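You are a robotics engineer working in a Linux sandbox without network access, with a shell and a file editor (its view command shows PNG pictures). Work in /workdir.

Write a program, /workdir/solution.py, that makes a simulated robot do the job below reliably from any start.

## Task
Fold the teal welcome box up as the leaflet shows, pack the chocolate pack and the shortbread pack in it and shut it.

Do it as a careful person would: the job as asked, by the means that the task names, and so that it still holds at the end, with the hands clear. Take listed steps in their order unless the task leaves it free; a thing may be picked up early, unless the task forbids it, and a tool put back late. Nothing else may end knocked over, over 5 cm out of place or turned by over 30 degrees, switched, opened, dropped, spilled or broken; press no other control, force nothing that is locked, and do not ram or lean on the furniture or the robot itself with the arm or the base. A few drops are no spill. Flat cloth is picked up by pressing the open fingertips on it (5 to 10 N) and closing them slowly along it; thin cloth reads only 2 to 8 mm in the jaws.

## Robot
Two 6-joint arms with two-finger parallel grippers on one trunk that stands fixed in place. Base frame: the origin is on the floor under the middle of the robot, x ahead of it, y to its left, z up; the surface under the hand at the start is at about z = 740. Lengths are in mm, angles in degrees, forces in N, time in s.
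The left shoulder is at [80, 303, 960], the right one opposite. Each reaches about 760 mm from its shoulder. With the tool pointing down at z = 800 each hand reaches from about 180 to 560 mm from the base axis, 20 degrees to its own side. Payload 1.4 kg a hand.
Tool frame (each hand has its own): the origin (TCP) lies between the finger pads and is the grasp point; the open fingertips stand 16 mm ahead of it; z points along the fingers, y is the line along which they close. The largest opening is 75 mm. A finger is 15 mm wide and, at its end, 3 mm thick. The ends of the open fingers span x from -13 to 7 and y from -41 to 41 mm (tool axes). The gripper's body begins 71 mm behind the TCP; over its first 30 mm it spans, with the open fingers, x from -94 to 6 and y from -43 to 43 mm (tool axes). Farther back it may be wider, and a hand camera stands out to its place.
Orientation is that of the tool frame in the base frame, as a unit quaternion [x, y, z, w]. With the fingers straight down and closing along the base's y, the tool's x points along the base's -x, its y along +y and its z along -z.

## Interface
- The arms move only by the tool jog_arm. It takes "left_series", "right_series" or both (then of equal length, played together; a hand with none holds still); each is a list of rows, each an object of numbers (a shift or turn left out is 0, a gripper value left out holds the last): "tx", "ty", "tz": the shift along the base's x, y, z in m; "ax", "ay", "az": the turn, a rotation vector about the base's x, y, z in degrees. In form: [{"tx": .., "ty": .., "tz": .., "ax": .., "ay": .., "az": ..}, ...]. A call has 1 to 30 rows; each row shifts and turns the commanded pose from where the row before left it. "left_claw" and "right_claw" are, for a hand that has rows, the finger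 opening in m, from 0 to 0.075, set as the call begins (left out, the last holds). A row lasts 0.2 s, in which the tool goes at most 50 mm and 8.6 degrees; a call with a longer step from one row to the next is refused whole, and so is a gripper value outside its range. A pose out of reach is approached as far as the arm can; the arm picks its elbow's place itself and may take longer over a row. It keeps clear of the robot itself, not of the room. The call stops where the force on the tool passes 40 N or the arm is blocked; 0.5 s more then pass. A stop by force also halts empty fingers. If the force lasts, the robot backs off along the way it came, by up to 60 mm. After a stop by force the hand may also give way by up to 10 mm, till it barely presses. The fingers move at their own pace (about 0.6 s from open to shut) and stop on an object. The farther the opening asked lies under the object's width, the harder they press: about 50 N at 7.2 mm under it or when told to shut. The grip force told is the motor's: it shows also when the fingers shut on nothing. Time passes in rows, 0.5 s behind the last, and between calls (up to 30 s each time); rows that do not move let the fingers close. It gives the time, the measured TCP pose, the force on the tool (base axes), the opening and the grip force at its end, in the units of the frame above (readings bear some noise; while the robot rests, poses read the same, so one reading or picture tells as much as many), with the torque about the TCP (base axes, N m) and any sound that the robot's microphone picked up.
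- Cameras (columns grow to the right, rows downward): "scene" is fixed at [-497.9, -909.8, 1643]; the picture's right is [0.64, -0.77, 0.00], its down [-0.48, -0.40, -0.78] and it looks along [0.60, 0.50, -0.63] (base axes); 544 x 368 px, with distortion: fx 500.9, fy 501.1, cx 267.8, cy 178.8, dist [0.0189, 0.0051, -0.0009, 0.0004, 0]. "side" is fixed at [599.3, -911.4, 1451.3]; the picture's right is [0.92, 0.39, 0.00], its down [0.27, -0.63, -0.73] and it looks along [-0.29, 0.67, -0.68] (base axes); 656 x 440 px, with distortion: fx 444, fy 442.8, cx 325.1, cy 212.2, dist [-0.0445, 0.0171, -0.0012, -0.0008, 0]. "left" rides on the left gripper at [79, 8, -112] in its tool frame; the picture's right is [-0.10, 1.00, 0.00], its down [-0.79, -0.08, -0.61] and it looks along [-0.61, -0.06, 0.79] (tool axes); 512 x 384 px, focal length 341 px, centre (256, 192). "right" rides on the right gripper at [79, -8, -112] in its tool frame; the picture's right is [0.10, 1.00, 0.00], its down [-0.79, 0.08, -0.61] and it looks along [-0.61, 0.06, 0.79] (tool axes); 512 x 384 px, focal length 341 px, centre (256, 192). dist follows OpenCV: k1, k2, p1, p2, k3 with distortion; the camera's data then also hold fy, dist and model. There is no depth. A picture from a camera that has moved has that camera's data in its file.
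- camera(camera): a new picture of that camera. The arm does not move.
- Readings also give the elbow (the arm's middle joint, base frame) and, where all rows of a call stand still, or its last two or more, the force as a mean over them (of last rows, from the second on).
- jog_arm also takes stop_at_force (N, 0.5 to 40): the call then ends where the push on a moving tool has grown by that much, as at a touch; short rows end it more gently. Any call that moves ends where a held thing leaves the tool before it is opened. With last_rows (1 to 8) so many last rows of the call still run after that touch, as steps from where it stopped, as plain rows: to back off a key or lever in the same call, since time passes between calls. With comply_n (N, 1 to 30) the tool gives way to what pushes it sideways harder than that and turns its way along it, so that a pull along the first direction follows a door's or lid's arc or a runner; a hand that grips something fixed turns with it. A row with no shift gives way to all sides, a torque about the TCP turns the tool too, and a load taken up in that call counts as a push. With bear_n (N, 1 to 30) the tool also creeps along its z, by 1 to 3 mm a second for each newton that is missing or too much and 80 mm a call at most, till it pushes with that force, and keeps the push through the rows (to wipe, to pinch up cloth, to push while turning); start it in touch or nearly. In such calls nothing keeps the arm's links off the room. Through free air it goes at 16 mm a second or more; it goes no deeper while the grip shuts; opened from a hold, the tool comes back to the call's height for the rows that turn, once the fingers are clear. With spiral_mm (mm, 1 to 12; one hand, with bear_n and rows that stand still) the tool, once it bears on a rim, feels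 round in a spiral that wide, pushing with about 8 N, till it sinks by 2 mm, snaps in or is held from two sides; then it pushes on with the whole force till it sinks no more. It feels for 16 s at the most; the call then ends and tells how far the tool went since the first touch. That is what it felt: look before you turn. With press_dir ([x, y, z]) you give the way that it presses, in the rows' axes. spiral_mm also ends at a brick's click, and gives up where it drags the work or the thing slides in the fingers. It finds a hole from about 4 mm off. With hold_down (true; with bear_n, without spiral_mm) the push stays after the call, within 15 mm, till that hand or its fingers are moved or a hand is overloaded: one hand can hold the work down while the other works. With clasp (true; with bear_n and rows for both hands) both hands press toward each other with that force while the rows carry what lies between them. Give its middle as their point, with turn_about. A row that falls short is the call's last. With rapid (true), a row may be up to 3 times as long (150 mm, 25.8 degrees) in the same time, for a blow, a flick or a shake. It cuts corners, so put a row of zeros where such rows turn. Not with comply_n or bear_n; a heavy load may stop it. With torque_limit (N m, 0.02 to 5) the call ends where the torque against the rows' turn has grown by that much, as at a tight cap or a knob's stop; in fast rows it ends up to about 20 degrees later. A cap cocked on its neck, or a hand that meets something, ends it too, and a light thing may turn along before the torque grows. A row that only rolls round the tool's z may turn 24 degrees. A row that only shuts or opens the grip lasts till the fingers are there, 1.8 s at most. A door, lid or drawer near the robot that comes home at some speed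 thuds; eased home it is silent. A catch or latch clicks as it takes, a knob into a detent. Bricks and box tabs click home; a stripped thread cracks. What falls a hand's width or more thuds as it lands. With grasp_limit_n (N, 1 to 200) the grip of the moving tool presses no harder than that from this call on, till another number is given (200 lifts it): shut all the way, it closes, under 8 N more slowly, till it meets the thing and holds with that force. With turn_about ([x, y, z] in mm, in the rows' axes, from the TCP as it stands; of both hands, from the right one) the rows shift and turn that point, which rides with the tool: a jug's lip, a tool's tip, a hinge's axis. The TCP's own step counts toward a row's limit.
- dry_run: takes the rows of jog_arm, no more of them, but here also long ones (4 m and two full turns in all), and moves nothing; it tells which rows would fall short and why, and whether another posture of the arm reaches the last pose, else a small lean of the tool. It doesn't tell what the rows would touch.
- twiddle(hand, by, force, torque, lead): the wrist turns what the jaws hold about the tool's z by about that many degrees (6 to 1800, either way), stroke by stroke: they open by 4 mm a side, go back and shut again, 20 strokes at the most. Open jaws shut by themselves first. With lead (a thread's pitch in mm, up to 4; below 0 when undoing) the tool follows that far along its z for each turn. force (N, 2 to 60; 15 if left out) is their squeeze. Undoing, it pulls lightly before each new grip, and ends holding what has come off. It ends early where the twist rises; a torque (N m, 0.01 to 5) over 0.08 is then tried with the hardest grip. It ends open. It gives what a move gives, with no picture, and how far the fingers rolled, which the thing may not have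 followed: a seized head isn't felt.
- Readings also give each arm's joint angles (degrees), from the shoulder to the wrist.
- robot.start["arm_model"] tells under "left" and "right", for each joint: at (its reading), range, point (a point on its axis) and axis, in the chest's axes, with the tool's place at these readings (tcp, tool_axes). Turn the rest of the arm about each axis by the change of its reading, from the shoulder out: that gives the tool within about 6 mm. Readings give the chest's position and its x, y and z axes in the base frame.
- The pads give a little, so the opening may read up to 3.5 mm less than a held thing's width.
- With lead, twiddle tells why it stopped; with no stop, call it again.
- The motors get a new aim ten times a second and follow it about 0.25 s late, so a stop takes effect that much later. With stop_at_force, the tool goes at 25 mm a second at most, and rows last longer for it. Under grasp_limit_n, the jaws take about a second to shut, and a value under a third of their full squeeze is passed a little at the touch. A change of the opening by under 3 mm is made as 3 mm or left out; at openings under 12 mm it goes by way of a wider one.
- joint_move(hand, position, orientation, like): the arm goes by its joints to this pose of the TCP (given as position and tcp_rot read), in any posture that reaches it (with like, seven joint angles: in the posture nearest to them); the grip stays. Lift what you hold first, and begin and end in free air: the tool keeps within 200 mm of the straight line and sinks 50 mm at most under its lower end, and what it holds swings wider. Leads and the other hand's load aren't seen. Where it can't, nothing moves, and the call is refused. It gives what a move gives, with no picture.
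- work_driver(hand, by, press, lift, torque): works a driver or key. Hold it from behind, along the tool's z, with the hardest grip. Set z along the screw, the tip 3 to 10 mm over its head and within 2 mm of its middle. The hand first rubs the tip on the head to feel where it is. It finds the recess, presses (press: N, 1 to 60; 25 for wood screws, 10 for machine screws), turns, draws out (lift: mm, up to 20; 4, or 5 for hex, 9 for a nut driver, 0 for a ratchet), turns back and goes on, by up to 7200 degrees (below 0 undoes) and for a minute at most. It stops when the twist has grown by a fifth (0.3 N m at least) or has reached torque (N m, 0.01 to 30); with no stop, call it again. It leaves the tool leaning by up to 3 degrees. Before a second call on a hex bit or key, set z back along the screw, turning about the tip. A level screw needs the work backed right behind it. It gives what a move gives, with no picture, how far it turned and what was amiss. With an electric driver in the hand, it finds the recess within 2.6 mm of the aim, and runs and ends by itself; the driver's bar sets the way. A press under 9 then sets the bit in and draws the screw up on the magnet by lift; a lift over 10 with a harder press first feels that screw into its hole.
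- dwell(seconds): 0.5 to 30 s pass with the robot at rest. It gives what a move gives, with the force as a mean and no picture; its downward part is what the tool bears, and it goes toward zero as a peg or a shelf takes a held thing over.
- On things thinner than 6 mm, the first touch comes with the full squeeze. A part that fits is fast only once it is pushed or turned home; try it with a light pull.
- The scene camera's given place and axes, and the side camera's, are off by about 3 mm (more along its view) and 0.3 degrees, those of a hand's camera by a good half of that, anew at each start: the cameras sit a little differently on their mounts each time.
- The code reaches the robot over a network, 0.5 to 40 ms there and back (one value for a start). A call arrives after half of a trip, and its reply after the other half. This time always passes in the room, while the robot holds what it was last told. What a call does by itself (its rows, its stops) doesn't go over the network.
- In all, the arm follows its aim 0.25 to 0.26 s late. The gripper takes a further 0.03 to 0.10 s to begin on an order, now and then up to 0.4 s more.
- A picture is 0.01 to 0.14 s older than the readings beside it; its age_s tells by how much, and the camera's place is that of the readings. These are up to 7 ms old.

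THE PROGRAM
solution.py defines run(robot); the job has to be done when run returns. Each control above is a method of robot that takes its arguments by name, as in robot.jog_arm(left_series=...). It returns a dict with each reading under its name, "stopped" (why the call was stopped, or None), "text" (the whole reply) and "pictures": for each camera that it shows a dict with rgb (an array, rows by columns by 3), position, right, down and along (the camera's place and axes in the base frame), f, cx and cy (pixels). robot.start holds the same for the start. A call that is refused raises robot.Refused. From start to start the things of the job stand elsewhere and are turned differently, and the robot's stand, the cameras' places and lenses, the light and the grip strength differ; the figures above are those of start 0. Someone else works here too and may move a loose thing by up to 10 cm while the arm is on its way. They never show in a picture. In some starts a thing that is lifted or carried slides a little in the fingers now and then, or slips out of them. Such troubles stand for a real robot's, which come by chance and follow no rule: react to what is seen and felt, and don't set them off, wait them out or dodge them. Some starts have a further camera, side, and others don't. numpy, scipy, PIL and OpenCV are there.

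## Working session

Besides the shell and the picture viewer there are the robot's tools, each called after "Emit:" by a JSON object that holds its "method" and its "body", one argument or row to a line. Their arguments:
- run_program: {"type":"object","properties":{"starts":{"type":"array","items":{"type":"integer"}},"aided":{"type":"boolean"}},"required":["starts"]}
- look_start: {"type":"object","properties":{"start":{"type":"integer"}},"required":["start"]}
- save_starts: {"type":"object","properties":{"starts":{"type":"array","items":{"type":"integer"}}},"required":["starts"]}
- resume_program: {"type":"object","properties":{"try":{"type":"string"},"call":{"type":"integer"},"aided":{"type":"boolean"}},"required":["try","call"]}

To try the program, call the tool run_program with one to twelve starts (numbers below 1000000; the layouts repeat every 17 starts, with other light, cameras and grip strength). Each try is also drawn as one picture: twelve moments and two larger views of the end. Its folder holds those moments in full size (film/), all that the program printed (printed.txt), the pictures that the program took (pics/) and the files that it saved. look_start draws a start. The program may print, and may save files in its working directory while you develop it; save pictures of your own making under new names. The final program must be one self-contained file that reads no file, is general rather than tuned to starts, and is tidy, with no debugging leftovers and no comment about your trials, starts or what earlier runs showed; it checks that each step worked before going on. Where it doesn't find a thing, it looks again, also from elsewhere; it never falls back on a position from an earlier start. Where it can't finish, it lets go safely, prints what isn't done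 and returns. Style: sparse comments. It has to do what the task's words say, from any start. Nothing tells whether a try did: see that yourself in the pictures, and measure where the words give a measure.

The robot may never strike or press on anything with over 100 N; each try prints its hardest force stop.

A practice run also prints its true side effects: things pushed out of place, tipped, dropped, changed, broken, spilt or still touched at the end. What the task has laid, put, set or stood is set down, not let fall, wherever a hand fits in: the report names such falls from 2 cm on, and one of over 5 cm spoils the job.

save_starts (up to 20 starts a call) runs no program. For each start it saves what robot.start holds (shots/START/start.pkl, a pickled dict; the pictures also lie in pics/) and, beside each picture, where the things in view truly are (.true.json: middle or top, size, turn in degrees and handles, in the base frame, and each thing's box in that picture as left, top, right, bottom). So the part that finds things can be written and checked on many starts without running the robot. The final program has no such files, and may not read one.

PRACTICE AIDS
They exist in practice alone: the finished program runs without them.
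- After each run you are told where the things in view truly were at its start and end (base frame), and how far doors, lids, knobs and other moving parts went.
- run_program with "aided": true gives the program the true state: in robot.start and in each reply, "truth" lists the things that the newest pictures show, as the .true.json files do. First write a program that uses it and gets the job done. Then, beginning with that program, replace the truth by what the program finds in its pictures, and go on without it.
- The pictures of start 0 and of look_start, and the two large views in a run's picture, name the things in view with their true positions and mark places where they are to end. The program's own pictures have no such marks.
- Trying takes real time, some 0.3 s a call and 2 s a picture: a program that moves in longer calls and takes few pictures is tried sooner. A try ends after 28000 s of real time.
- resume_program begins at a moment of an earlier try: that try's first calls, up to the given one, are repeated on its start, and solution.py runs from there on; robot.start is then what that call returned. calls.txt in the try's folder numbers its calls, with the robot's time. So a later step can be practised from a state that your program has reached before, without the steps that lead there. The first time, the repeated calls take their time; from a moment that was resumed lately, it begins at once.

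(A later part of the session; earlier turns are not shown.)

Emit:
{"method": "run_program", "body": {
  "starts": [3401,3407,3410,3411,3412,3413,3414,3415,3416,3402,3405,3408],
  "aided": true
}}

```text
start 3401: the program ran to its end; ended at 2360 s after 1240 calls; force stops 1, the hardest at 40 N; side effects: none; picture: runs/096_start3401/film.png
truly, at the start (base frame, mm): teal welcome box middle [432.0, -22.0, 741.0], turned -169.0 degrees; chocolate pack middle [491.0, 357.0, 749.0], turned 123.0 degrees; teal welcome box inside top [432.0, -24.0, 743.0], turned -169.0 degrees; shortbread pack middle [310.0, 301.0, 750.0], turned -127.0 degrees; teal welcome box right lid wing middle [369.0, -250.0, 741.0], turned to 0.0 degrees (shut 90.0, open 0.0); teal welcome box inner wall middle [400.0, 136.0, 741.0], turned to 0.0 degrees (shut 90.0, open 0.0); teal welcome box lid flap middle [492.0, -320.0, 741.0], turned to 0.0 degrees (shut 90.0, open 0.0); teal welcome box wall top middle [405.0, 109.0, 741.0], turned to -0.0 degrees (shut 90.0, open 0.0); teal welcome box lid middle [473.0, -226.0, 741.0], turned to 0.0 degrees (shut 90.0, open 0.0); teal welcome box right back ear middle [339.0, -149.0, 741.0], turned to 0.0 degrees (shut 90.0, open 0.0); teal welcome box front wall middle [411.0, 82.0, 741.0], turned to -0.0 degrees (shut 90.0, open 0.0); teal welcome box right front ear middle [297.0, 60.0, 741.0], turned to -0.0 degrees (shut 90.0, open 0.0); teal welcome box left front ear middle [524.0, 106.0, 741.0], turned to -0.0 degrees (shut 90.0, open 0.0); teal welcome box back wall middle [453.0, -127.0, 741.0], turned to -0.0 degrees (shut 90.0, open 0.0); teal welcome box left lid wing middle [577.0, -208.0, 741.0], turned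 to 0.0 degrees (shut 90.0, open 0.0); teal welcome box right side middle [318.0, -45.0, 741.0], turned to 0.0 degrees (shut 90.0, open 0.0)
truly, at the end (base frame, mm): teal welcome box middle [399.0, 5.0, 741.0], turned -171.0 degrees; chocolate pack middle [435.0, 7.0, 752.0], turned 99.0 degrees; teal welcome box inside top [399.0, 3.0, 743.0], turned -171.0 degrees; shortbread pack middle [363.0, -5.0, 753.0], turned 100.0 degrees; teal welcome box wall top middle [386.0, 82.0, 791.0], turned to 88.9 degrees (shut 90.0, open 0.0); teal welcome box right back ear middle [348.0, -83.0, 766.0], turned to 89.5 degrees (shut 90.0, open 0.0); teal welcome box front wall middle [385.0, 86.0, 766.0], turned to 89.4 degrees (shut 90.0, open 0.0); teal welcome box right front ear middle [324.0, 72.0, 766.0], turned to 89.6 degrees (shut 90.0, open 0.0); teal welcome box inner wall middle [387.0, 79.0, 767.0], turned to 90.6 degrees (shut 90.0, open 0.0); teal welcome box lid flap middle [387.0, 74.0, 764.0], turned to 84.5 degrees (shut 90.0, open 0.0); teal welcome box left front ear middle [448.0, 92.0, 766.0], turned to 89.6 degrees (shut 90.0, open 0.0); teal welcome box back wall middle [412.0, -77.0, 766.0], turned to 87.6 degrees (shut 90.0, open 0.0); teal welcome box right lid wing middle [313.0, -14.0, 768.0], turned to 87.9 degrees (shut 90.0, open 0.0); teal welcome box left back ear middle [474.0, -63.0, 766.0], turned to 89.4 degrees (shut 90.0, open 0.0); teal welcome box right side middle [308.0, -10.0, 766.0], turned to 89.7 degrees (shut 90.0, open 0.0)
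truly, parts that move: teal welcome box right lid wing turns from 90 (shut) to 0 (open) degrees: 0 at the start, 0 to 146.9 on the way, 87.9 at the end; teal welcome box inner wall turns from 90 (shut) to 0 (open) degrees: 0 at the start, -0.7 to 123.4 on the way, 90.6 at the end; teal welcome box lid flap turns from 90 (shut) to 0 (open) degrees: 0 at the start, -3.1 to 106.9 on the way, 84.5 at the end; teal welcome box wall top turns from 90 (shut) to 0 (open) degrees: -0 at the start, -0.2 to 89.5 on the way, 88.9 at the end; teal welcome box lid turns from 90 (shut) to 0 (open) degrees: 0 at the start, -8.2 to 94.9 on the way, 94.9 at the end; teal welcome box right back ear turns from 90 (shut) to 0 (open) degrees: 0 at the start, -1.4 to 141.6 on the way, 89.5 at the end; teal welcome box front wall turns from 90 (shut) to 0 (open) degrees: -0 at the start, -2.7 to 91.7 on the way, 89.4 at the end; teal welcome box right front ear turns from 90 (shut) to 0 (open) degrees: -0 at the start, -0.1 to 141.4 on the way, 89.6 at the end

start 3407: the program ran to its end; ended at 2491 s after 1335 calls; force stops 0; side effects: none; picture: runs/096_start3407/film.png
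truly, at the start (base frame, mm): teal welcome box middle [308.0, -10.0, 741.0], turned -153.0 degrees; chocolate pack middle [421.0, 267.0, 749.0], turned 93.0 degrees; teal welcome box inside top [309.0, -12.0, 743.0], turned -153.0 degrees; shortbread pack middle [294.0, 238.0, 750.0], turned 8.0 degrees; teal welcome box left front ear middle [361.0, 139.0, 741.0], turned to -0.0 degrees (shut 90.0, open 0.0); teal welcome box right side middle [205.0, -64.0, 741.0], turned to 0.0 degrees (shut 90.0, open 0.0); teal welcome box back wall middle [357.0, -105.0, 741.0], turned to -0.0 degrees (shut 90.0, open 0.0); teal welcome box front wall middle [259.0, 84.0, 741.0], turned to -0.0 degrees (shut 90.0, open 0.0); teal welcome box right back ear middle [254.0, -157.0, 741.0], turned to 0.0 degrees (shut 90.0, open 0.0); teal welcome box right front ear middle [155.0, 32.0, 741.0], turned to -0.0 degrees (shut 90.0, open 0.0); teal welcome box inner wall middle [234.0, 133.0, 741.0], turned to 0.0 degrees (shut 90.0, open 0.0); teal welcome box wall top middle [246.0, 109.0, 741.0], turned to -0.0 degrees (shut 90.0, open 0.0); teal welcome box left side middle [411.0, 43.0, 741.0], turned to 0.0 degrees (shut 90.0, open 0.0); teal welcome box left back ear middle [459.0, -51.0, 741.0], turned to 0.0 degrees (shut 90.0, open 0.0); teal welcome box lid middle [403.0, -194.0, 741.0], turned to 0.0 degrees (shut 90.0, open 0.0); teal welcome box right lid wing middle [311.0, -246.0, 741.0], turned to 0.0 degrees (shut 90.0, open 0.0)
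truly, at the end (base frame, mm): teal welcome box middle [401.0, 8.0, 741.0], turned -171.0 degrees; chocolate pack middle [435.0, 12.0, 752.0], turned 99.0 degrees; teal welcome box inside top [402.0, 6.0, 743.0], turned -171.0 degrees; shortbread pack middle [363.0, -3.0, 753.0], turned -82.0 degrees; teal welcome box wall top middle [389.0, 85.0, 791.0], turned to 88.7 degrees (shut 90.0, open 0.0); teal welcome box front wall middle [389.0, 89.0, 766.0], turned to 89.4 degrees (shut 90.0, open 0.0); teal welcome box right back ear middle [350.0, -80.0, 766.0], turned to 89.4 degrees (shut 90.0, open 0.0); teal welcome box inner wall middle [390.0, 82.0, 767.0], turned to 91.2 degrees (shut 90.0, open 0.0); teal welcome box lid flap middle [391.0, 77.0, 764.0], turned to 84.0 degrees (shut 90.0, open 0.0); teal welcome box left front ear middle [451.0, 95.0, 766.0], turned to 89.6 degrees (shut 90.0, open 0.0); teal welcome box back wall middle [414.0, -74.0, 766.0], turned to 87.6 degrees (shut 90.0, open 0.0); teal welcome box left back ear middle [477.0, -60.0, 766.0], turned to 89.4 degrees (shut 90.0, open 0.0)
truly, parts that move: teal welcome box left front ear turns from 90 (shut) to 0 (open) degrees: -0 at the start, -0 to 131.4 on the way, 89.6 at the end; teal welcome box right side turns from 90 (shut) to 0 (open) degrees: 0 at the start, 0 to 127.2 on the way, 89.7 at the end; teal welcome box back wall turns from 90 (shut) to 0 (open) degrees: -0 at the start, -1.3 to 90.5 on the way, 87.6 at the end; teal welcome box front wall turns from 90 (shut) to 0 (open) degrees: -0 at the start, -0.2 to 94.6 on the way, 89.4 at the end; teal welcome box right back ear turns from 90 (shut) to 0 (open) degrees: 0 at the start, -0.7 to 141.1 on the way, 89.4 at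 the end; teal welcome box right front ear turns from 90 (shut) to 0 (open) degrees: -0 at the start, -0 to 141.6 on the way, 89.6 at the end; teal welcome box inner wall turns from 90 (shut) to 0 (open) degrees: 0 at the start, -0.3 to 131.8 on the way, 91.2 at the end; teal welcome box wall top turns from 90 (shut) to 0 (open) degrees: -0 at the start, -0.2 to 91.6 on the way, 88.7 at the end

start 3410: the program ran to its end; ended at 2022 s after 973 calls; force stops 0; side effects: none; picture: runs/096_start3410/film.png
truly, at the start (base frame, mm): teal welcome box middle [354.0, -43.0, 741.0], turned 177.0 degrees; chocolate pack middle [478.0, 314.0, 749.0], turned 81.0 degrees; teal welcome box inside top [354.0, -45.0, 743.0], turned 177.0 degrees; shortbread pack middle [265.0, 203.0, 750.0], turned 0.0 degrees; teal welcome box right side middle [238.0, -37.0, 741.0], turned to 0.0 degrees (shut 90.0, open 0.0); teal welcome box right back ear middle [232.0, -142.0, 741.0], turned to 0.0 degrees (shut 90.0, open 0.0); teal welcome box right front ear middle [244.0, 70.0, 741.0], turned to -0.0 degrees (shut 90.0, open 0.0); teal welcome box back wall middle [348.0, -149.0, 741.0], turned to -0.0 degrees (shut 90.0, open 0.0); teal welcome box front wall middle [360.0, 63.0, 741.0], turned to -0.0 degrees (shut 90.0, open 0.0); teal welcome box wall top middle [362.0, 91.0, 741.0], turned to -0.0 degrees (shut 90.0, open 0.0); teal welcome box inner wall middle [363.0, 118.0, 741.0], turned to 0.0 degrees (shut 90.0, open 0.0); teal welcome box left side middle [470.0, -50.0, 741.0], turned to 0.0 degrees (shut 90.0, open 0.0); teal welcome box right lid wing middle [237.0, -247.0, 741.0], turned to 0.0 degrees (shut 90.0, open 0.0); teal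 welcome box lid middle [343.0, -250.0, 741.0], turned to 0.0 degrees (shut 90.0, open 0.0); teal welcome box left back ear middle [464.0, -155.0, 741.0], turned to 0.0 degrees (shut 90.0, open 0.0); teal welcome box left front ear middle [476.0, 58.0, 741.0], turned to -0.0 degrees (shut 90.0, open 0.0)
truly, at the end (base frame, mm): teal welcome box middle [406.0, 9.0, 741.0], turned -171.0 degrees; chocolate pack middle [442.0, 13.0, 752.0], turned 99.0 degrees; teal welcome box inside top [407.0, 7.0, 743.0], turned -171.0 degrees; shortbread pack middle [370.0, -1.0, 753.0], turned -81.0 degrees; teal welcome box wall top middle [393.0, 87.0, 791.0], turned to 87.7 degrees (shut 90.0, open 0.0); teal welcome box right front ear middle [332.0, 76.0, 766.0], turned to 89.6 degrees (shut 90.0, open 0.0); teal welcome box front wall middle [393.0, 90.0, 766.0], turned to 89.4 degrees (shut 90.0, open 0.0); teal welcome box right back ear middle [356.0, -79.0, 766.0], turned to 89.5 degrees (shut 90.0, open 0.0); teal welcome box inner wall middle [394.0, 83.0, 767.0], turned to 91.4 degrees (shut 90.0, open 0.0); teal welcome box lid flap middle [395.0, 78.0, 764.0], turned to 84.8 degrees (shut 90.0, open 0.0); teal welcome box left front ear middle [455.0, 97.0, 766.0], turned to 89.6 degrees (shut 90.0, open 0.0); teal welcome box back wall middle [420.0, -73.0, 766.0], turned to 87.6 degrees (shut 90.0, open 0.0); teal welcome box right lid wing middle [320.0, -10.0, 768.0], turned to 87.9 degrees (shut 90.0, open 0.0); teal welcome box left back ear middle [482.0, -58.0, 766.0], turned to 89.4 degrees (shut 90.0, open 0.0)
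truly, parts that move: teal welcome box right side turns from 90 (shut) to 0 (open) degrees: 0 at the start, 0 to 127.6 on the way, 89.7 at the end; teal welcome box right back ear turns from 90 (shut) to 0 (open) degrees: 0 at the start, -2.3 to 143 on the way, 89.5 at the end; teal welcome box right front ear turns from 90 (shut) to 0 (open) degrees: -0 at the start, -0.3 to 141.5 on the way, 89.6 at the end; teal welcome box back wall turns from 90 (shut) to 0 (open) degrees: -0 at the start, -1.8 to 90.5 on the way, 87.6 at the end; teal welcome box front wall turns from 90 (shut) to 0 (open) degrees: -0 at the start, -2 to 93.2 on the way, 89.4 at the end; teal welcome box wall top turns from 90 (shut) to 0 (open) degrees: -0 at the start, -0.2 to 89.5 on the way, 87.7 at the end; teal welcome box inner wall turns from 90 (shut) to 0 (open) degrees: 0 at the start, -0.6 to 126.4 on the way, 91.4 at the end; teal welcome box left side turns from 90 (shut) to 0 (open) degrees: 0 at the start, 0 to 138.2 on the way, 89.7 at the end

start 3411: the program ran to its end; ended at 1998 s after 981 calls; force stops 0; side effects: none; picture: runs/096_start3411/film.png
truly, at the start (base frame, mm): teal welcome box middle [455.0, -233.0, 741.0], turned 174.0 degrees; chocolate pack middle [594.0, 50.0, 749.0], turned -170.0 degrees; teal welcome box inside top [455.0, -235.0, 743.0], turned 174.0 degrees; shortbread pack middle [377.0, 97.0, 750.0], turned 34.0 degrees; teal welcome box right side middle [339.0, -221.0, 741.0], turned to 0.0 degrees (shut 90.0, open 0.0); teal welcome box right back ear middle [328.0, -326.0, 741.0], turned to 0.0 degrees (shut 90.0, open 0.0); teal welcome box back wall middle [443.0, -339.0, 741.0], turned to -0.0 degrees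 (shut 90.0, open 0.0); teal welcome box right front ear middle [351.0, -114.0, 741.0], turned to -0.0 degrees (shut 90.0, open 0.0); teal welcome box right lid wing middle [327.0, -431.0, 741.0], turned to 0.0 degrees (shut 90.0, open 0.0); teal welcome box front wall middle [466.0, -128.0, 741.0], turned to -0.0 degrees (shut 90.0, open 0.0); teal welcome box lid middle [432.0, -439.0, 741.0], turned to 0.0 degrees (shut 90.0, open 0.0); teal welcome box wall top middle [469.0, -100.0, 741.0], turned to -0.0 degrees (shut 90.0, open 0.0); teal welcome box left side middle [570.0, -246.0, 741.0], turned to 0.0 degrees (shut 90.0, open 0.0); teal welcome box left back ear middle [559.0, -351.0, 741.0], turned to 0.0 degrees (shut 90.0, open 0.0); teal welcome box inner wall middle [472.0, -73.0, 741.0], turned to 0.0 degrees (shut 90.0, open 0.0); teal welcome box left front ear middle [582.0, -139.0, 741.0], turned to -0.0 degrees (shut 90.0, open 0.0)
truly, at the end (base frame, mm): teal welcome box middle [402.0, 9.0, 741.0], turned -171.0 degrees; chocolate pack middle [438.0, 11.0, 752.0], turned 100.0 degrees; teal welcome box inside top [403.0, 7.0, 743.0], turned -171.0 degrees; shortbread pack middle [366.0, -1.0, 753.0], turned -81.0 degrees; teal welcome box wall top middle [390.0, 86.0, 791.0], turned to 87.4 degrees (shut 90.0, open 0.0); teal welcome box front wall middle [389.0, 90.0, 766.0], turned to 89.4 degrees (shut 90.0, open 0.0); teal welcome box right front ear middle [328.0, 76.0, 766.0], turned to 89.6 degrees (shut 90.0, open 0.0); teal welcome box right back ear middle [352.0, -79.0, 766.0], turned to 89.5 degrees (shut 90.0, open 0.0); teal welcome box inner wall middle [390.0, 83.0, 767.0], turned to 91.7 degrees (shut 90.0, open 0.0); teal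 welcome box lid flap middle [391.0, 78.0, 764.0], turned to 84.9 degrees (shut 90.0, open 0.0); teal welcome box left front ear middle [451.0, 97.0, 766.0], turned to 89.6 degrees (shut 90.0, open 0.0); teal welcome box back wall middle [416.0, -73.0, 766.0], turned to 87.6 degrees (shut 90.0, open 0.0); teal welcome box right lid wing middle [317.0, -10.0, 768.0], turned to 88.3 degrees (shut 90.0, open 0.0); teal welcome box left back ear middle [478.0, -58.0, 766.0], turned to 89.4 degrees (shut 90.0, open 0.0); teal welcome box right side middle [312.0, -6.0, 766.0], turned to 89.7 degrees (shut 90.0, open 0.0)
truly, parts that move: teal welcome box right side turns from 90 (shut) to 0 (open) degrees: 0 at the start, 0 to 127.7 on the way, 89.7 at the end; teal welcome box right back ear turns from 90 (shut) to 0 (open) degrees: 0 at the start, -1.4 to 141.8 on the way, 89.5 at the end; teal welcome box back wall turns from 90 (shut) to 0 (open) degrees: -0 at the start, -1.5 to 88.2 on the way, 87.6 at the end; teal welcome box right front ear turns from 90 (shut) to 0 (open) degrees: -0 at the start, -0.1 to 141.3 on the way, 89.6 at the end; teal welcome box right lid wing turns from 90 (shut) to 0 (open) degrees: 0 at the start, 0 to 151.1 on the way, 88.3 at the end; teal welcome box front wall turns from 90 (shut) to 0 (open) degrees: -0 at the start, -0.2 to 92.7 on the way, 89.4 at the end; teal welcome box lid turns from 90 (shut) to 0 (open) degrees: 0 at the start, -10.6 to 94.8 on the way, 94.8 at the end; teal welcome box wall top turns from 90 (shut) to 0 (open) degrees: -0 at the start, -0.2 to 89.5 on the way, 87.4 at the end

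start 3412: the program ran to its end; ended at 2015 s after 1003 calls; force stops 0; side effects: none; picture: runs/096_start3412/film.png
truly, at the start (base frame, mm): teal welcome box middle [464.0, -208.0, 741.0], turned -153.0 degrees; chocolate pack middle [351.0, 56.0, 749.0], turned 68.0 degrees; teal welcome box inside top [465.0, -210.0, 743.0], turned -153.0 degrees; shortbread pack middle [427.0, 216.0, 750.0], turned 178.0 degrees; teal welcome box right lid wing middle [467.0, -444.0, 741.0], turned to 0.0 degrees (shut 90.0, open 0.0); teal welcome box inner wall middle [390.0, -65.0, 741.0], turned to 0.0 degrees (shut 90.0, open 0.0); teal welcome box wall top middle [403.0, -89.0, 741.0], turned to -0.0 degrees (shut 90.0, open 0.0); teal welcome box right back ear middle [410.0, -355.0, 741.0], turned to 0.0 degrees (shut 90.0, open 0.0); teal welcome box right front ear middle [312.0, -166.0, 741.0], turned to -0.0 degrees (shut 90.0, open 0.0); teal welcome box front wall middle [416.0, -114.0, 741.0], turned to -0.0 degrees (shut 90.0, open 0.0); teal welcome box left front ear middle [518.0, -60.0, 741.0], turned to -0.0 degrees (shut 90.0, open 0.0); teal welcome box right side middle [361.0, -262.0, 741.0], turned to 0.0 degrees (shut 90.0, open 0.0); teal welcome box lid middle [559.0, -393.0, 741.0], turned to 0.0 degrees (shut 90.0, open 0.0); teal welcome box lid flap middle [604.0, -478.0, 741.0], turned to 0.0 degrees (shut 90.0, open 0.0); teal welcome box back wall middle [513.0, -303.0, 741.0], turned to -0.0 degrees (shut 90.0, open 0.0); teal welcome box left side middle [568.0, -155.0, 741.0], turned to 0.0 degrees (shut 90.0, open 0.0)
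truly, at the end (base frame, mm): teal welcome box middle [388.0, 6.0, 741.0], turned -170.0 degrees; chocolate pack middle [426.0, 7.0, 752.0], turned 100.0 degrees; teal welcome box inside top [388.0, 4.0, 743.0], turned -170.0 degrees; shortbread pack middle [352.0, -5.0, 753.0], turned 100.0 degrees; teal welcome box wall top middle [375.0, 83.0, 791.0], turned to 87.7 degrees (shut 90.0, open 0.0); teal welcome box front wall middle [374.0, 86.0, 766.0], turned to 89.4 degrees (shut 90.0, open 0.0); teal welcome box right back ear middle [338.0, -83.0, 766.0], turned to 89.5 degrees (shut 90.0, open 0.0); teal welcome box right front ear middle [313.0, 72.0, 766.0], turned to 89.6 degrees (shut 90.0, open 0.0); teal welcome box inner wall middle [375.0, 79.0, 767.0], turned to 91.4 degrees (shut 90.0, open 0.0); teal welcome box lid flap middle [376.0, 75.0, 764.0], turned to 85.0 degrees (shut 90.0, open 0.0); teal welcome box left front ear middle [436.0, 94.0, 766.0], turned to 89.6 degrees (shut 90.0, open 0.0); teal welcome box back wall middle [402.0, -76.0, 766.0], turned to 87.6 degrees (shut 90.0, open 0.0); teal welcome box left back ear middle [465.0, -61.0, 766.0], turned to 89.5 degrees (shut 90.0, open 0.0); teal welcome box right lid wing middle [303.0, -14.0, 768.0], turned to 88.1 degrees (shut 90.0, open 0.0); teal welcome box right side middle [298.0, -10.0, 766.0], turned to 89.6 degrees (shut 90.0, open 0.0)
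truly, parts that move: teal welcome box right lid wing turns from 90 (shut) to 0 (open) degrees: 0 at the start, 0 to 148 on the way, 88.1 at the end; teal welcome box inner wall turns from 90 (shut) to 0 (open) degrees: 0 at the start, -0.7 to 123.5 on the way, 91.4 at the end; teal welcome box wall top turns from 90 (shut) to 0 (open) degrees: -0 at the start, -0.2 to 90.2 on the way, 87.7 at the end; teal welcome box right back ear turns from 90 (shut) to 0 (open) degrees: 0 at the start, -0.7 to 141.6 on the way, 89.5 at the end; teal welcome box right front ear turns from 90 (shut) to 0 (open) degrees: -0 at the start, -0 to 141.3 on the way, 89.6 at the end; teal welcome box front wall turns from 90 (shut) to 0 (open) degrees: -0 at the start, -0.9 to 91.8 on the way, 89.4 at the end; teal welcome box left front ear turns from 90 (shut) to 0 (open) degrees: -0 at the start, -6.6 to 132.3 on the way, 89.6 at the end; teal welcome box right side turns from 90 (shut) to 0 (open) degrees: 0 at the start, 0 to 127.5 on the way, 89.6 at the end

start 3413: the program ran to its end; ended at 3459 s after 1645 calls; force stops 0; side effects: none; picture: runs/096_start3413/film.png
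truly, at the start (base frame, mm): teal welcome box middle [413.0, -302.0, 741.0], turned 167.0 degrees; chocolate pack middle [485.0, 5.0, 749.0], turned 21.0 degrees; teal welcome box inside top [412.0, -303.0, 743.0], turned 167.0 degrees; shortbread pack middle [347.0, 136.0, 750.0], turned -162.0 degrees; teal welcome box right side middle [300.0, -275.0, 741.0], turned to 0.0 degrees (shut 90.0, open 0.0); teal welcome box right front ear middle [324.0, -170.0, 741.0], turned to -0.0 degrees (shut 90.0, open 0.0); teal welcome box front wall middle [437.0, -198.0, 741.0], turned to -0.0 degrees (shut 90.0, open 0.0); teal welcome box right back ear middle [276.0, -378.0, 741.0], turned to 0.0 degrees (shut 90.0, open 0.0); teal welcome box back wall middle [388.0, -405.0, 741.0], turned to -0.0 degrees (shut 90.0, open 0.0); teal welcome box wall top middle [443.0, -171.0, 741.0], turned to -0.0 degrees (shut 90.0, open 0.0); teal welcome box inner wall middle [450.0, -144.0, 741.0], turned to 0.0 degrees (shut 90.0, open 0.0); teal welcome box left side middle [526.0, -328.0, 741.0], turned to 0.0 degrees (shut 90.0, open 0.0); teal welcome box left front ear middle [550.0, -224.0, 741.0], turned to -0.0 degrees (shut 90.0, open 0.0); teal welcome box left back ear middle [501.0, -431.0, 741.0], turned to 0.0 degrees (shut 90.0, open 0.0); teal welcome box right lid wing middle [261.0, -482.0, 741.0], turned to 0.0 degrees (shut 90.0, open 0.0); teal welcome box lid middle [365.0, -503.0, 741.0], turned to 0.0 degrees (shut 90.0, open 0.0)
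truly, at the end (base frame, mm): teal welcome box middle [389.0, -19.0, 741.0], turned -180.0 degrees; chocolate pack middle [343.0, 326.0, 749.0], turned 0.0 degrees; teal welcome box inside top [389.0, -21.0, 743.0], turned -180.0 degrees; shortbread pack middle [486.0, 301.0, 750.0], turned 180.0 degrees; teal welcome box left side middle [484.0, -19.0, 766.0], turned to 82.0 degrees (shut 90.0, open 0.0); teal welcome box left back ear middle [457.0, -103.0, 769.0], turned to 77.4 degrees (shut 90.0, open 0.0); teal welcome box left front ear middle [455.0, 66.0, 770.0], turned to 77.6 degrees (shut 90.0, open 0.0); teal welcome box right front ear middle [319.0, 63.0, 773.0], turned to 82.9 degrees (shut 90.0, open 0.0); teal welcome box right side middle [291.0, -19.0, 765.0], turned to 74.4 degrees (shut 90.0, open 0.0); teal welcome box right back ear middle [317.0, -102.0, 772.0], turned to 80.3 degrees (shut 90.0, open 0.0); teal welcome box inner wall middle [389.0, 96.0, 775.0], turned to 72.4 degrees (shut 90.0, open 0.0); teal welcome box back wall middle [389.0, -125.0, 746.0], turned to 9.5 degrees (shut 90.0, open 0.0); teal welcome box front wall middle [389.0, 87.0, 747.0], turned to 13.1 degrees (shut 90.0, open 0.0); teal welcome box wall top middle [389.0, 112.0, 756.0], turned to 51.3 degrees (shut 90.0, open 0.0); teal welcome box lid middle [389.0, -216.0, 787.0], turned to 20.0 degrees (shut 90.0, open 0.0); teal welcome box left lid wing middle [475.0, -209.0, 805.0], turned to 94.2 degrees (shut 90.0, open 0.0)
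truly, parts that move: teal welcome box right side turns from 90 (shut) to 0 (open) degrees: 0 at the start, 0 to 126.7 on the way, 74.4 at the end; teal welcome box right front ear turns from 90 (shut) to 0 (open) degrees: -0 at the start, -1.1 to 140.2 on the way, 82.9 at the end; teal welcome box front wall turns from 90 (shut) to 0 (open) degrees: -0 at the start, -1.9 to 91.4 on the way, 13.1 at the end; teal welcome box right back ear turns from 90 (shut) to 0 (open) degrees: 0 at the start, -0.6 to 136.2 on the way, 80.3 at the end; teal welcome box back wall turns from 90 (shut) to 0 (open) degrees: -0 at the start, -2.3 to 88.1 on the way, 9.5 at the end; teal welcome box wall top turns from 90 (shut) to 0 (open) degrees: -0 at the start, -0.2 to 90.4 on the way, 51.3 at the end; teal welcome box inner wall turns from 90 (shut) to 0 (open) degrees: 0 at the start, -0.5 to 123.9 on the way, 72.4 at the end; teal welcome box left side turns from 90 (shut) to 0 (open) degrees: 0 at the start, 0 to 139 on the way, 82 at the end

start 3414: the program ran to its end; ended at 2098 s after 1032 calls; force stops 1, the hardest at 40 N; side effects: none; picture: runs/096_start3414/film.png
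truly, at the start (base frame, mm): teal welcome box middle [410.0, -302.0, 741.0], turned 161.0 degrees; chocolate pack middle [430.0, 10.0, 749.0], turned -146.0 degrees; teal welcome box inside top [410.0, -303.0, 743.0], turned 161.0 degrees; shortbread pack middle [392.0, 146.0, 750.0], turned -55.0 degrees; teal welcome box right side middle [300.0, -264.0, 741.0], turned to 0.0 degrees (shut 90.0, open 0.0); teal welcome box right front ear middle [335.0, -163.0, 741.0], turned to -0.0 degrees (shut 90.0, open 0.0); teal welcome box right back ear middle [267.0, -365.0, 741.0], turned to 0.0 degrees (shut 90.0, open 0.0); teal welcome box front wall middle [445.0, -201.0, 741.0], turned to -0.0 degrees (shut 90.0, open 0.0); teal welcome box wall top middle [454.0, -175.0, 741.0], turned to -0.0 degrees (shut 90.0, open 0.0); teal welcome box back wall middle [376.0, -402.0, 741.0], turned to -0.0 degrees (shut 90.0, open 0.0); teal welcome box inner wall middle [463.0, -149.0, 741.0], turned to 0.0 degrees (shut 90.0, open 0.0); teal welcome box left side middle [520.0, -339.0, 741.0], turned to 0.0 degrees (shut 90.0, open 0.0); teal welcome box right lid wing middle [242.0, -467.0, 741.0], turned to 0.0 degrees (shut 90.0, open 0.0); teal welcome box left front ear middle [555.0, -238.0, 741.0], turned to -0.0 degrees (shut 90.0, open 0.0); teal welcome box lid middle [344.0, -498.0, 741.0], turned to 0.0 degrees (shut 90.0, open 0.0); teal welcome box left back ear middle [486.0, -439.0, 741.0], turned to 0.0 degrees (shut 90.0, open 0.0)
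truly, at the end (base frame, mm): teal welcome box middle [399.0, 8.0, 741.0], turned -171.0 degrees; chocolate pack middle [434.0, 9.0, 752.0], turned 99.0 degrees; teal welcome box inside top [400.0, 6.0, 743.0], turned -171.0 degrees; shortbread pack middle [364.0, 0.0, 753.0], turned -82.0 degrees; teal welcome box wall top middle [387.0, 86.0, 791.0], turned to 87.4 degrees (shut 90.0, open 0.0); teal welcome box front wall middle [386.0, 89.0, 766.0], turned to 89.4 degrees (shut 90.0, open 0.0); teal welcome box right front ear middle [325.0, 76.0, 766.0], turned to 89.6 degrees (shut 90.0, open 0.0); teal welcome box right back ear middle [349.0, -80.0, 766.0], turned to 89.4 degrees (shut 90.0, open 0.0); teal welcome box inner wall middle [388.0, 82.0, 767.0], turned to 91.8 degrees (shut 90.0, open 0.0); teal welcome box lid flap middle [388.0, 77.0, 764.0], turned to 84.9 degrees (shut 90.0, open 0.0); teal welcome box left front ear middle [449.0, 95.0, 766.0], turned to 89.6 degrees (shut 90.0, open 0.0); teal welcome box back wall middle [413.0, -74.0, 766.0], turned to 87.6 degrees (shut 90.0, open 0.0); leaflet middle [699.0, -333.0, 873.0], turned -86.0 degrees; teal welcome box left back ear middle [475.0, -59.0, 766.0], turned to 89.4 degrees (shut 90.0, open 0.0); teal welcome box right lid wing middle [314.0, -10.0, 768.0], turned to 89.5 degrees (shut 90.0, open 0.0)
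truly, parts that move: teal welcome box right side turns from 90 (shut) to 0 (open) degrees: 0 at the start, 0 to 126.9 on the way, 89.6 at the end; teal welcome box right front ear turns from 90 (shut) to 0 (open) degrees: -0 at the start, -0.1 to 141.6 on the way, 89.6 at the end; teal welcome box right back ear turns from 90 (shut) to 0 (open) degrees: 0 at the start, -1.3 to 140.6 on the way, 89.4 at the end; teal welcome box front wall turns from 90 (shut) to 0 (open) degrees: -0 at the start, -1.7 to 91.2 on the way, 89.4 at the end; teal welcome box wall top turns from 90 (shut) to 0 (open) degrees: -0 at the start, -0.2 to 90.9 on the way, 87.4 at the end; teal welcome box back wall turns from 90 (shut) to 0 (open) degrees: -0 at the start, -1.8 to 90.5 on the way, 87.6 at the end; teal welcome box inner wall turns from 90 (shut) to 0 (open) degrees: 0 at the start, 0 to 124.3 on the way, 91.8 at the end; teal welcome box left side turns from 90 (shut) to 0 (open) degrees: 0 at the start, 0 to 138.8 on the way, 89.6 at the end

start 3415: the program ran to its end; ended at 2634 s after 1470 calls; force stops 0; side effects: none; picture: runs/096_start3415/film.png
truly, at the start (base frame, mm): teal welcome box middle [398.0, -181.0, 741.0], turned -164.0 degrees; chocolate pack middle [500.0, 55.0, 749.0], turned -134.0 degrees; teal welcome box inside top [399.0, -182.0, 743.0], turned -164.0 degrees; shortbread pack middle [298.0, 82.0, 750.0], turned -49.0 degrees; teal welcome box right side middle [287.0, -212.0, 741.0], turned to 0.0 degrees (shut 90.0, open 0.0); teal welcome box right back ear middle [315.0, -314.0, 741.0], turned to 0.0 degrees (shut 90.0, open 0.0); teal welcome box right front ear middle [258.0, -108.0, 741.0], turned to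 -0.0 degrees (shut 90.0, open 0.0); teal welcome box back wall middle [427.0, -283.0, 741.0], turned to -0.0 degrees (shut 90.0, open 0.0); teal welcome box front wall middle [370.0, -78.0, 741.0], turned to -0.0 degrees (shut 90.0, open 0.0); teal welcome box wall top middle [363.0, -51.0, 741.0], turned to -0.0 degrees (shut 90.0, open 0.0); teal welcome box inner wall middle [355.0, -25.0, 741.0], turned to 0.0 degrees (shut 90.0, open 0.0); teal welcome box left side middle [510.0, -150.0, 741.0], turned to 0.0 degrees (shut 90.0, open 0.0); teal welcome box left back ear middle [539.0, -251.0, 741.0], turned to 0.0 degrees (shut 90.0, open 0.0); teal welcome box left front ear middle [481.0, -46.0, 741.0], turned to -0.0 degrees (shut 90.0, open 0.0); teal welcome box right lid wing middle [353.0, -412.0, 741.0], turned to 0.0 degrees (shut 90.0, open 0.0); teal welcome box lid middle [454.0, -380.0, 741.0], turned to 0.0 degrees (shut 90.0, open 0.0)
truly, at the end (base frame, mm): teal welcome box middle [395.0, 10.0, 741.0], turned -171.0 degrees; chocolate pack middle [434.0, 13.0, 752.0], turned -81.0 degrees; teal welcome box inside top [396.0, 9.0, 743.0], turned -171.0 degrees; shortbread pack middle [360.0, 0.0, 753.0], turned -82.0 degrees; teal welcome box wall top middle [383.0, 88.0, 791.0], turned to 87.4 degrees (shut 90.0, open 0.0); teal welcome box right back ear middle [344.0, -77.0, 766.0], turned to 89.4 degrees (shut 90.0, open 0.0); teal welcome box front wall middle [383.0, 91.0, 766.0], turned to 89.5 degrees (shut 90.0, open 0.0); teal welcome box inner wall middle [384.0, 85.0, 767.0], turned to 92.8 degrees (shut 90.0, open 0.0); teal welcome box lid flap middle [385.0, 80.0, 764.0], turned to 83.6 degrees (shut 90.0, open 0.0); teal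 welcome box left front ear middle [445.0, 97.0, 766.0], turned to 89.6 degrees (shut 90.0, open 0.0); teal welcome box back wall middle [408.0, -71.0, 766.0], turned to 87.6 degrees (shut 90.0, open 0.0); teal welcome box left back ear middle [471.0, -57.0, 766.0], turned to 89.4 degrees (shut 90.0, open 0.0); teal welcome box right lid wing middle [309.0, -8.0, 768.0], turned to 87.9 degrees (shut 90.0, open 0.0)
truly, parts that move: teal welcome box right side turns from 90 (shut) to 0 (open) degrees: 0 at the start, 0 to 126.7 on the way, 89.7 at the end; teal welcome box right back ear turns from 90 (shut) to 0 (open) degrees: 0 at the start, 0 to 142.1 on the way, 89.4 at the end; teal welcome box right front ear turns from 90 (shut) to 0 (open) degrees: -0 at the start, -0 to 142 on the way, 89.6 at the end; teal welcome box back wall turns from 90 (shut) to 0 (open) degrees: -0 at the start, -5.4 to 90.5 on the way, 87.6 at the end; teal welcome box front wall turns from 90 (shut) to 0 (open) degrees: -0 at the start, -0.3 to 91.6 on the way, 89.5 at the end; teal welcome box wall top turns from 90 (shut) to 0 (open) degrees: -0 at the start, -0.2 to 88.5 on the way, 87.4 at the end; teal welcome box inner wall turns from 90 (shut) to 0 (open) degrees: 0 at the start, -0.7 to 123.2 on the way, 92.8 at the end; teal welcome box left side turns from 90 (shut) to 0 (open) degrees: 0 at the start, 0 to 138.6 on the way, 89.7 at the end

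start 3416: the program ran to its end; ended at 2032 s after 982 calls; force stops 0; side effects: none; picture: runs/096_start3416/film.png
truly, at the start (base frame, mm): teal welcome box middle [403.0, -239.0, 741.0], turned -162.0 degrees; chocolate pack middle [327.0, -1.0, 749.0], turned -12.0 degrees; teal welcome box inside top [403.0, -240.0, 743.0], turned -162.0 degrees; shortbread pack middle [451.0, 173.0, 750.0], turned 132.0 degrees; teal welcome box inner wall middle [353.0, -85.0, 741.0], turned to 0.0 degrees (shut 90.0, open 0.0); teal welcome box wall top middle [361.0, -111.0, 741.0], turned to -0.0 degrees (shut 90.0, open 0.0); teal welcome box right front ear middle [259.0, -172.0, 741.0], turned to -0.0 degrees (shut 90.0, open 0.0); teal welcome box right side middle [292.0, -275.0, 741.0], turned to 0.0 degrees (shut 90.0, open 0.0); teal welcome box front wall middle [370.0, -137.0, 741.0], turned to -0.0 degrees (shut 90.0, open 0.0); teal welcome box left front ear middle [480.0, -100.0, 741.0], turned to -0.0 degrees (shut 90.0, open 0.0); teal welcome box right back ear middle [325.0, -375.0, 741.0], turned to 0.0 degrees (shut 90.0, open 0.0); teal welcome box back wall middle [436.0, -340.0, 741.0], turned to -0.0 degrees (shut 90.0, open 0.0); teal welcome box left side middle [513.0, -203.0, 741.0], turned to 0.0 degrees (shut 90.0, open 0.0); teal welcome box left back ear middle [546.0, -303.0, 741.0], turned to 0.0 degrees (shut 90.0, open 0.0); teal welcome box right lid wing middle [367.0, -471.0, 741.0], turned to 0.0 degrees (shut 90.0, open 0.0); teal welcome box lid middle [467.0, -436.0, 741.0], turned to 0.0 degrees (shut 90.0, open 0.0)
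truly, at the end (base frame, mm): teal welcome box middle [401.0, 8.0, 741.0], turned -171.0 degrees; chocolate pack middle [439.0, 7.0, 752.0], turned -80.0 degrees; teal welcome box inside top [402.0, 6.0, 743.0], turned -171.0 degrees; shortbread pack middle [364.0, -1.0, 753.0], turned 100.0 degrees; teal welcome box wall top middle [388.0, 86.0, 791.0], turned to 87.2 degrees (shut 90.0, open 0.0); teal welcome box front wall middle [388.0, 89.0, 766.0], turned to 89.4 degrees (shut 90.0, open 0.0); teal welcome box right front ear middle [327.0, 75.0, 766.0], turned to 89.6 degrees (shut 90.0, open 0.0); teal welcome box inner wall middle [389.0, 82.0, 767.0], turned to 92.0 degrees (shut 90.0, open 0.0); teal welcome box right back ear middle [351.0, -80.0, 766.0], turned to 89.4 degrees (shut 90.0, open 0.0); teal welcome box lid flap middle [390.0, 77.0, 765.0], turned to 85.2 degrees (shut 90.0, open 0.0); teal welcome box left front ear middle [450.0, 96.0, 766.0], turned to 89.6 degrees (shut 90.0, open 0.0); teal welcome box back wall middle [415.0, -73.0, 766.0], turned to 87.5 degrees (shut 90.0, open 0.0); teal welcome box right lid wing middle [316.0, -11.0, 769.0], turned to 88.4 degrees (shut 90.0, open 0.0)
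truly, parts that move: teal welcome box inner wall turns from 90 (shut) to 0 (open) degrees: 0 at the start, -0.1 to 124.3 on the way, 92 at the end; teal welcome box wall top turns from 90 (shut) to 0 (open) degrees: -0 at the start, -0.2 to 90.4 on the way, 87.2 at the end; teal welcome box right front ear turns from 90 (shut) to 0 (open) degrees: -0 at the start, -0 to 141.4 on the way, 89.6 at the end; teal welcome box right side turns from 90 (shut) to 0 (open) degrees: 0 at the start, 0 to 127.8 on the way, 89.6 at the end; teal welcome box front wall turns from 90 (shut) to 0 (open) degrees: -0 at the start, -3 to 91.8 on the way, 89.4 at the end; teal welcome box left front ear turns from 90 (shut) to 0 (open) degrees: -0 at the start, -6.1 to 132 on the way, 89.6 at the end; teal welcome box right back ear turns from 90 (shut) to 0 (open) degrees: 0 at the start, -1.1 to 142 on the way, 89.4 at the end; teal welcome box back wall turns from 90 (shut) to 0 (open) degrees: -0 at the start, -1.6 to 90.5 on the way, 87.5 at the end

start 3402: the program ran to its end; ended at 2085 s after 1055 calls; force stops 0; side effects: none; picture: runs/096_start3402/film.png
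truly, at the start (base frame, mm): teal welcome box middle [427.0, -183.0, 741.0], turned 157.0 degrees; chocolate pack middle [610.0, 145.0, 749.0], turned 57.0 degrees; teal welcome box inside top [426.0, -185.0, 743.0], turned 157.0 degrees; shortbread pack middle [475.0, 169.0, 750.0], turned -95.0 degrees; teal welcome box right side middle [320.0, -137.0, 741.0], turned to 0.0 degrees (shut 90.0, open 0.0); teal welcome box right back ear middle [278.0, -234.0, 741.0], turned to 0.0 degrees (shut 90.0, open 0.0); teal welcome box back wall middle [385.0, -281.0, 741.0], turned to -0.0 degrees (shut 90.0, open 0.0); teal welcome box right front ear middle [362.0, -38.0, 741.0], turned to -0.0 degrees (shut 90.0, open 0.0); teal welcome box front wall middle [469.0, -85.0, 741.0], turned to -0.0 degrees (shut 90.0, open 0.0); teal welcome box right lid wing middle [246.0, -335.0, 741.0], turned to 0.0 degrees (shut 90.0, open 0.0); teal welcome box lid middle [345.0, -373.0, 741.0], turned to -0.0 degrees (shut 90.0, open 0.0); teal welcome box left side middle [533.0, -229.0, 741.0], turned to 0.0 degrees (shut 90.0, open 0.0); teal welcome box wall top middle [480.0, -60.0, 741.0], turned to -0.0 degrees (shut 90.0, open 0.0); teal welcome box left back ear middle [491.0, -326.0, 741.0], turned to 0.0 degrees (shut 90.0, open 0.0); teal welcome box inner wall middle [490.0, -35.0, 741.0], turned to -0.0 degrees (shut 90.0, open 0.0); teal welcome box left front ear middle [576.0, -130.0, 741.0], turned to -0.0 degrees (shut 90.0, open 0.0)
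truly, at the end (base frame, mm): teal welcome box middle [400.0, 10.0, 741.0], turned -171.0 degrees; chocolate pack middle [438.0, 10.0, 752.0], turned -82.0 degrees; teal welcome box inside top [401.0, 8.0, 743.0], turned -171.0 degrees; shortbread pack middle [362.0, 0.0, 753.0], turned 99.0 degrees; teal welcome box wall top middle [388.0, 87.0, 791.0], turned to 87.5 degrees (shut 90.0, open 0.0); teal welcome box front wall middle [388.0, 91.0, 766.0], turned to 89.4 degrees (shut 90.0, open 0.0); teal welcome box right front ear middle [326.0, 77.0, 766.0], turned to 89.6 degrees (shut 90.0, open 0.0); teal welcome box right back ear middle [349.0, -78.0, 766.0], turned to 89.4 degrees (shut 90.0, open 0.0); teal welcome box inner wall middle [389.0, 84.0, 767.0], turned to 91.6 degrees (shut 90.0, open 0.0); teal welcome box lid flap middle [389.0, 79.0, 764.0], turned to 84.9 degrees (shut 90.0, open 0.0); teal welcome box left front ear middle [450.0, 97.0, 766.0], turned to 89.6 degrees (shut 90.0, open 0.0); teal welcome box back wall middle [413.0, -72.0, 766.0], turned to 87.6 degrees (shut 90.0, open 0.0); teal welcome box left back ear middle [476.0, -58.0, 766.0], turned to 89.5 degrees (shut 90.0, open 0.0); teal welcome box right lid wing middle [315.0, -8.0, 768.0], turned to 89.9 degrees (shut 90.0, open 0.0)
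truly, parts that move: teal welcome box right side turns from 90 (shut) to 0 (open) degrees: 0 at the start, 0 to 127.6 on the way, 89.6 at the end; teal welcome box right back ear turns from 90 (shut) to 0 (open) degrees: 0 at the start, -1.3 to 131.4 on the way, 89.4 at the end; teal welcome box back wall turns from 90 (shut) to 0 (open) degrees: -0 at the start, -2.1 to 90.5 on the way, 87.6 at the end; teal welcome box right front ear turns from 90 (shut) to 0 (open) degrees: -0 at the start, -0 to 141.7 on the way, 89.6 at the end; teal welcome box front wall turns from 90 (shut) to 0 (open) degrees: -0 at the start, -1.8 to 91.6 on the way, 89.4 at the end; teal welcome box right lid wing turns from 90 (shut) to 0 (open) degrees: 0 at the start, 0 to 153.7 on the way, 89.9 at the end; teal welcome box lid turns from 90 (shut) to 0 (open) degrees: -0 at the start, -7.4 to 94.8 on the way, 94.8 at the end; teal welcome box left side turns from 90 (shut) to 0 (open) degrees: 0 at the start, -0.1 to 139.3 on the way, 89.6 at the end

start 3405: the program ran to its end; ended at 2655 s after 1369 calls; force stops 0; side effects: none; picture: runs/096_start3405/film.png
truly, at the start (base frame, mm): teal welcome box middle [496.0, -5.0, 741.0], turned -175.0 degrees; chocolate pack middle [496.0, 297.0, 749.0], turned -41.0 degrees; teal welcome box inside top [496.0, -7.0, 743.0], turned -175.0 degrees; shortbread pack middle [353.0, 258.0, 750.0], turned -127.0 degrees; teal welcome box right front ear middle [372.0, 93.0, 741.0], turned to -0.0 degrees (shut 90.0, open 0.0); teal welcome box lid flap middle [520.0, -308.0, 741.0], turned to 0.0 degrees (shut 90.0, open 0.0); teal welcome box inner wall middle [483.0, 156.0, 741.0], turned to 0.0 degrees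 (shut 90.0, open 0.0); teal welcome box right lid wing middle [407.0, -223.0, 741.0], turned to 0.0 degrees (shut 90.0, open 0.0); teal welcome box wall top middle [485.0, 128.0, 741.0], turned to -0.0 degrees (shut 90.0, open 0.0); teal welcome box front wall middle [487.0, 101.0, 741.0], turned to -0.0 degrees (shut 90.0, open 0.0); teal welcome box lid middle [512.0, -212.0, 741.0], turned to 0.0 degrees (shut 90.0, open 0.0); teal welcome box right side middle [380.0, -15.0, 741.0], turned to 0.0 degrees (shut 90.0, open 0.0); teal welcome box left front ear middle [603.0, 111.0, 741.0], turned to -0.0 degrees (shut 90.0, open 0.0); teal welcome box right back ear middle [389.0, -120.0, 741.0], turned to 0.0 degrees (shut 90.0, open 0.0); teal welcome box left lid wing middle [618.0, -207.0, 741.0], turned to 0.0 degrees (shut 90.0, open 0.0); teal welcome box back wall middle [504.0, -111.0, 741.0], turned to -0.0 degrees (shut 90.0, open 0.0)
truly, at the end (base frame, mm): teal welcome box middle [400.0, 10.0, 741.0], turned -171.0 degrees; chocolate pack middle [436.0, 11.0, 752.0], turned -81.0 degrees; teal welcome box inside top [400.0, 8.0, 743.0], turned -171.0 degrees; shortbread pack middle [365.0, -1.0, 753.0], turned 100.0 degrees; teal welcome box wall top middle [388.0, 87.0, 791.0], turned to 87.8 degrees (shut 90.0, open 0.0); teal welcome box front wall middle [387.0, 91.0, 766.0], turned to 89.4 degrees (shut 90.0, open 0.0); teal welcome box right front ear middle [326.0, 77.0, 766.0], turned to 89.6 degrees (shut 90.0, open 0.0); teal welcome box right back ear middle [349.0, -78.0, 766.0], turned to 89.4 degrees (shut 90.0, open 0.0); teal welcome box inner wall middle [388.0, 84.0, 767.0], turned to 91.6 degrees (shut 90.0, open 0.0); teal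 welcome box lid flap middle [389.0, 79.0, 764.0], turned to 84.5 degrees (shut 90.0, open 0.0); teal welcome box left front ear middle [449.0, 97.0, 766.0], turned to 89.6 degrees (shut 90.0, open 0.0); teal welcome box back wall middle [413.0, -72.0, 766.0], turned to 87.6 degrees (shut 90.0, open 0.0); teal welcome box left back ear middle [476.0, -57.0, 766.0], turned to 89.4 degrees (shut 90.0, open 0.0); teal welcome box right lid wing middle [314.0, -9.0, 768.0], turned to 88.0 degrees (shut 90.0, open 0.0)
truly, parts that move: teal welcome box right front ear turns from 90 (shut) to 0 (open) degrees: -0 at the start, -1.3 to 139 on the way, 89.6 at the end; teal welcome box lid flap turns from 90 (shut) to 0 (open) degrees: 0 at the start, -0.1 to 110.1 on the way, 84.5 at the end; teal welcome box inner wall turns from 90 (shut) to 0 (open) degrees: 0 at the start, -0.5 to 130.3 on the way, 91.6 at the end; teal welcome box right lid wing turns from 90 (shut) to 0 (open) degrees: 0 at the start, 0 to 149.2 on the way, 88 at the end; teal welcome box wall top turns from 90 (shut) to 0 (open) degrees: -0 at the start, -0.3 to 90 on the way, 87.8 at the end; teal welcome box front wall turns from 90 (shut) to 0 (open) degrees: -0 at the start, -1.2 to 96.2 on the way, 89.4 at the end; teal welcome box lid turns from 90 (shut) to 0 (open) degrees: 0 at the start, -13.5 to 94.9 on the way, 94.9 at the end; teal welcome box right side turns from 90 (shut) to 0 (open) degrees: 0 at the start, 0 to 126.7 on the way, 89.7 at the end

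start 3408: the program ran to its end; ended at 3725 s after 1761 calls; force stops 0; side effects: none; picture: runs/096_start3408/film.png
truly, at the start (base frame, mm): teal welcome box middle [451.0, -62.0, 741.0], turned -155.0 degrees; chocolate pack middle [506.0, 180.0, 749.0], turned 103.0 degrees; teal welcome box inside top [452.0, -63.0, 743.0], turned -155.0 degrees; shortbread pack middle [342.0, 206.0, 750.0], turned -107.0 degrees; teal welcome box right side middle [346.0, -110.0, 741.0], turned to 0.0 degrees (shut 90.0, open 0.0); teal welcome box right front ear middle [300.0, -13.0, 741.0], turned to -0.0 degrees (shut 90.0, open 0.0); teal welcome box inner wall middle [383.0, 85.0, 741.0], turned to 0.0 degrees (shut 90.0, open 0.0); teal welcome box right back ear middle [390.0, -206.0, 741.0], turned to 0.0 degrees (shut 90.0, open 0.0); teal welcome box wall top middle [394.0, 60.0, 741.0], turned to -0.0 degrees (shut 90.0, open 0.0); teal welcome box front wall middle [406.0, 35.0, 741.0], turned to -0.0 degrees (shut 90.0, open 0.0); teal welcome box back wall middle [496.0, -158.0, 741.0], turned to -0.0 degrees (shut 90.0, open 0.0); teal welcome box left front ear middle [511.0, 85.0, 741.0], turned to -0.0 degrees (shut 90.0, open 0.0); teal welcome box right lid wing middle [443.0, -297.0, 741.0], turned to 0.0 degrees (shut 90.0, open 0.0); teal welcome box lid middle [538.0, -250.0, 741.0], turned to 0.0 degrees (shut 90.0, open 0.0); teal welcome box left side middle [556.0, -13.0, 741.0], turned to 0.0 degrees (shut 90.0, open 0.0); teal welcome box left back ear middle [601.0, -109.0, 741.0], turned to 0.0 degrees (shut 90.0, open 0.0)
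truly, at the end (base frame, mm): teal welcome box middle [362.0, 10.0, 741.0], turned 177.0 degrees; chocolate pack middle [402.0, 12.0, 752.0], turned 95.0 degrees; teal welcome box inside top [362.0, 8.0, 743.0], turned 177.0 degrees; shortbread pack middle [323.0, 5.0, 753.0], turned 87.0 degrees; teal welcome box lid middle [351.0, -195.0, 764.0], turned to 7.5 degrees (shut 90.0, open 0.0); teal welcome box left lid wing middle [440.0, -199.0, 783.0], turned to 83.6 degrees (shut 90.0, open 0.0); teal welcome box lid flap middle [347.0, -278.0, 799.0], turned to 50.9 degrees (shut 90.0, open 0.0); teal welcome box right lid wing middle [264.0, -189.0, 783.0], turned to 87.8 degrees (shut 90.0, open 0.0); teal welcome box back wall middle [357.0, -96.0, 744.0], turned to 5.7 degrees (shut 90.0, open 0.0); teal welcome box left back ear middle [423.0, -78.0, 766.0], turned to 77.8 degrees (shut 90.0, open 0.0); teal welcome box right back ear middle [293.0, -68.0, 767.0], turned to 83.1 degrees (shut 90.0, open 0.0); teal welcome box left side middle [454.0, 5.0, 766.0], turned to 89.1 degrees (shut 90.0, open 0.0); teal welcome box right side middle [270.0, 15.0, 766.0], turned to 88.8 degrees (shut 90.0, open 0.0); teal welcome box wall top middle [366.0, 88.0, 791.0], turned to 79.4 degrees (shut 90.0, open 0.0); teal welcome box inner wall middle [366.0, 84.0, 768.0], turned to 99.6 degrees (shut 90.0, open 0.0); teal welcome box left front ear middle [429.0, 85.0, 766.0], turned to 89.6 degrees (shut 90.0, open 0.0)
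truly, parts that move: teal welcome box right side turns from 90 (shut) to 0 (open) degrees: 0 at the start, 0 to 126.9 on the way, 88.8 at the end; teal welcome box right front ear turns from 90 (shut) to 0 (open) degrees: -0 at the start, -0.6 to 141.5 on the way, 89.6 at the end; teal welcome box inner wall turns from 90 (shut) to 0 (open) degrees: 0 at the start, -0.1 to 128.3 on the way, 99.6 at the end; teal welcome box right back ear turns from 90 (shut) to 0 (open) degrees: 0 at the start, -1.1 to 140.9 on the way, 83.1 at the end; teal welcome box wall top turns from 90 (shut) to 0 (open) degrees: -0 at the start, -0.3 to 91.5 on the way, 79.4 at the end; teal welcome box front wall turns from 90 (shut) to 0 (open) degrees: -0 at the start, -1.1 to 94.4 on the way, 89.5 at the end; teal welcome box back wall turns from 90 (shut) to 0 (open) degrees: -0 at the start, -3.3 to 90.5 on the way, 5.7 at the end; teal welcome box left front ear turns from 90 (shut) to 0 (open) degrees: -0 at the start, -0.7 to 132.9 on the way, 89.6 at the end
```

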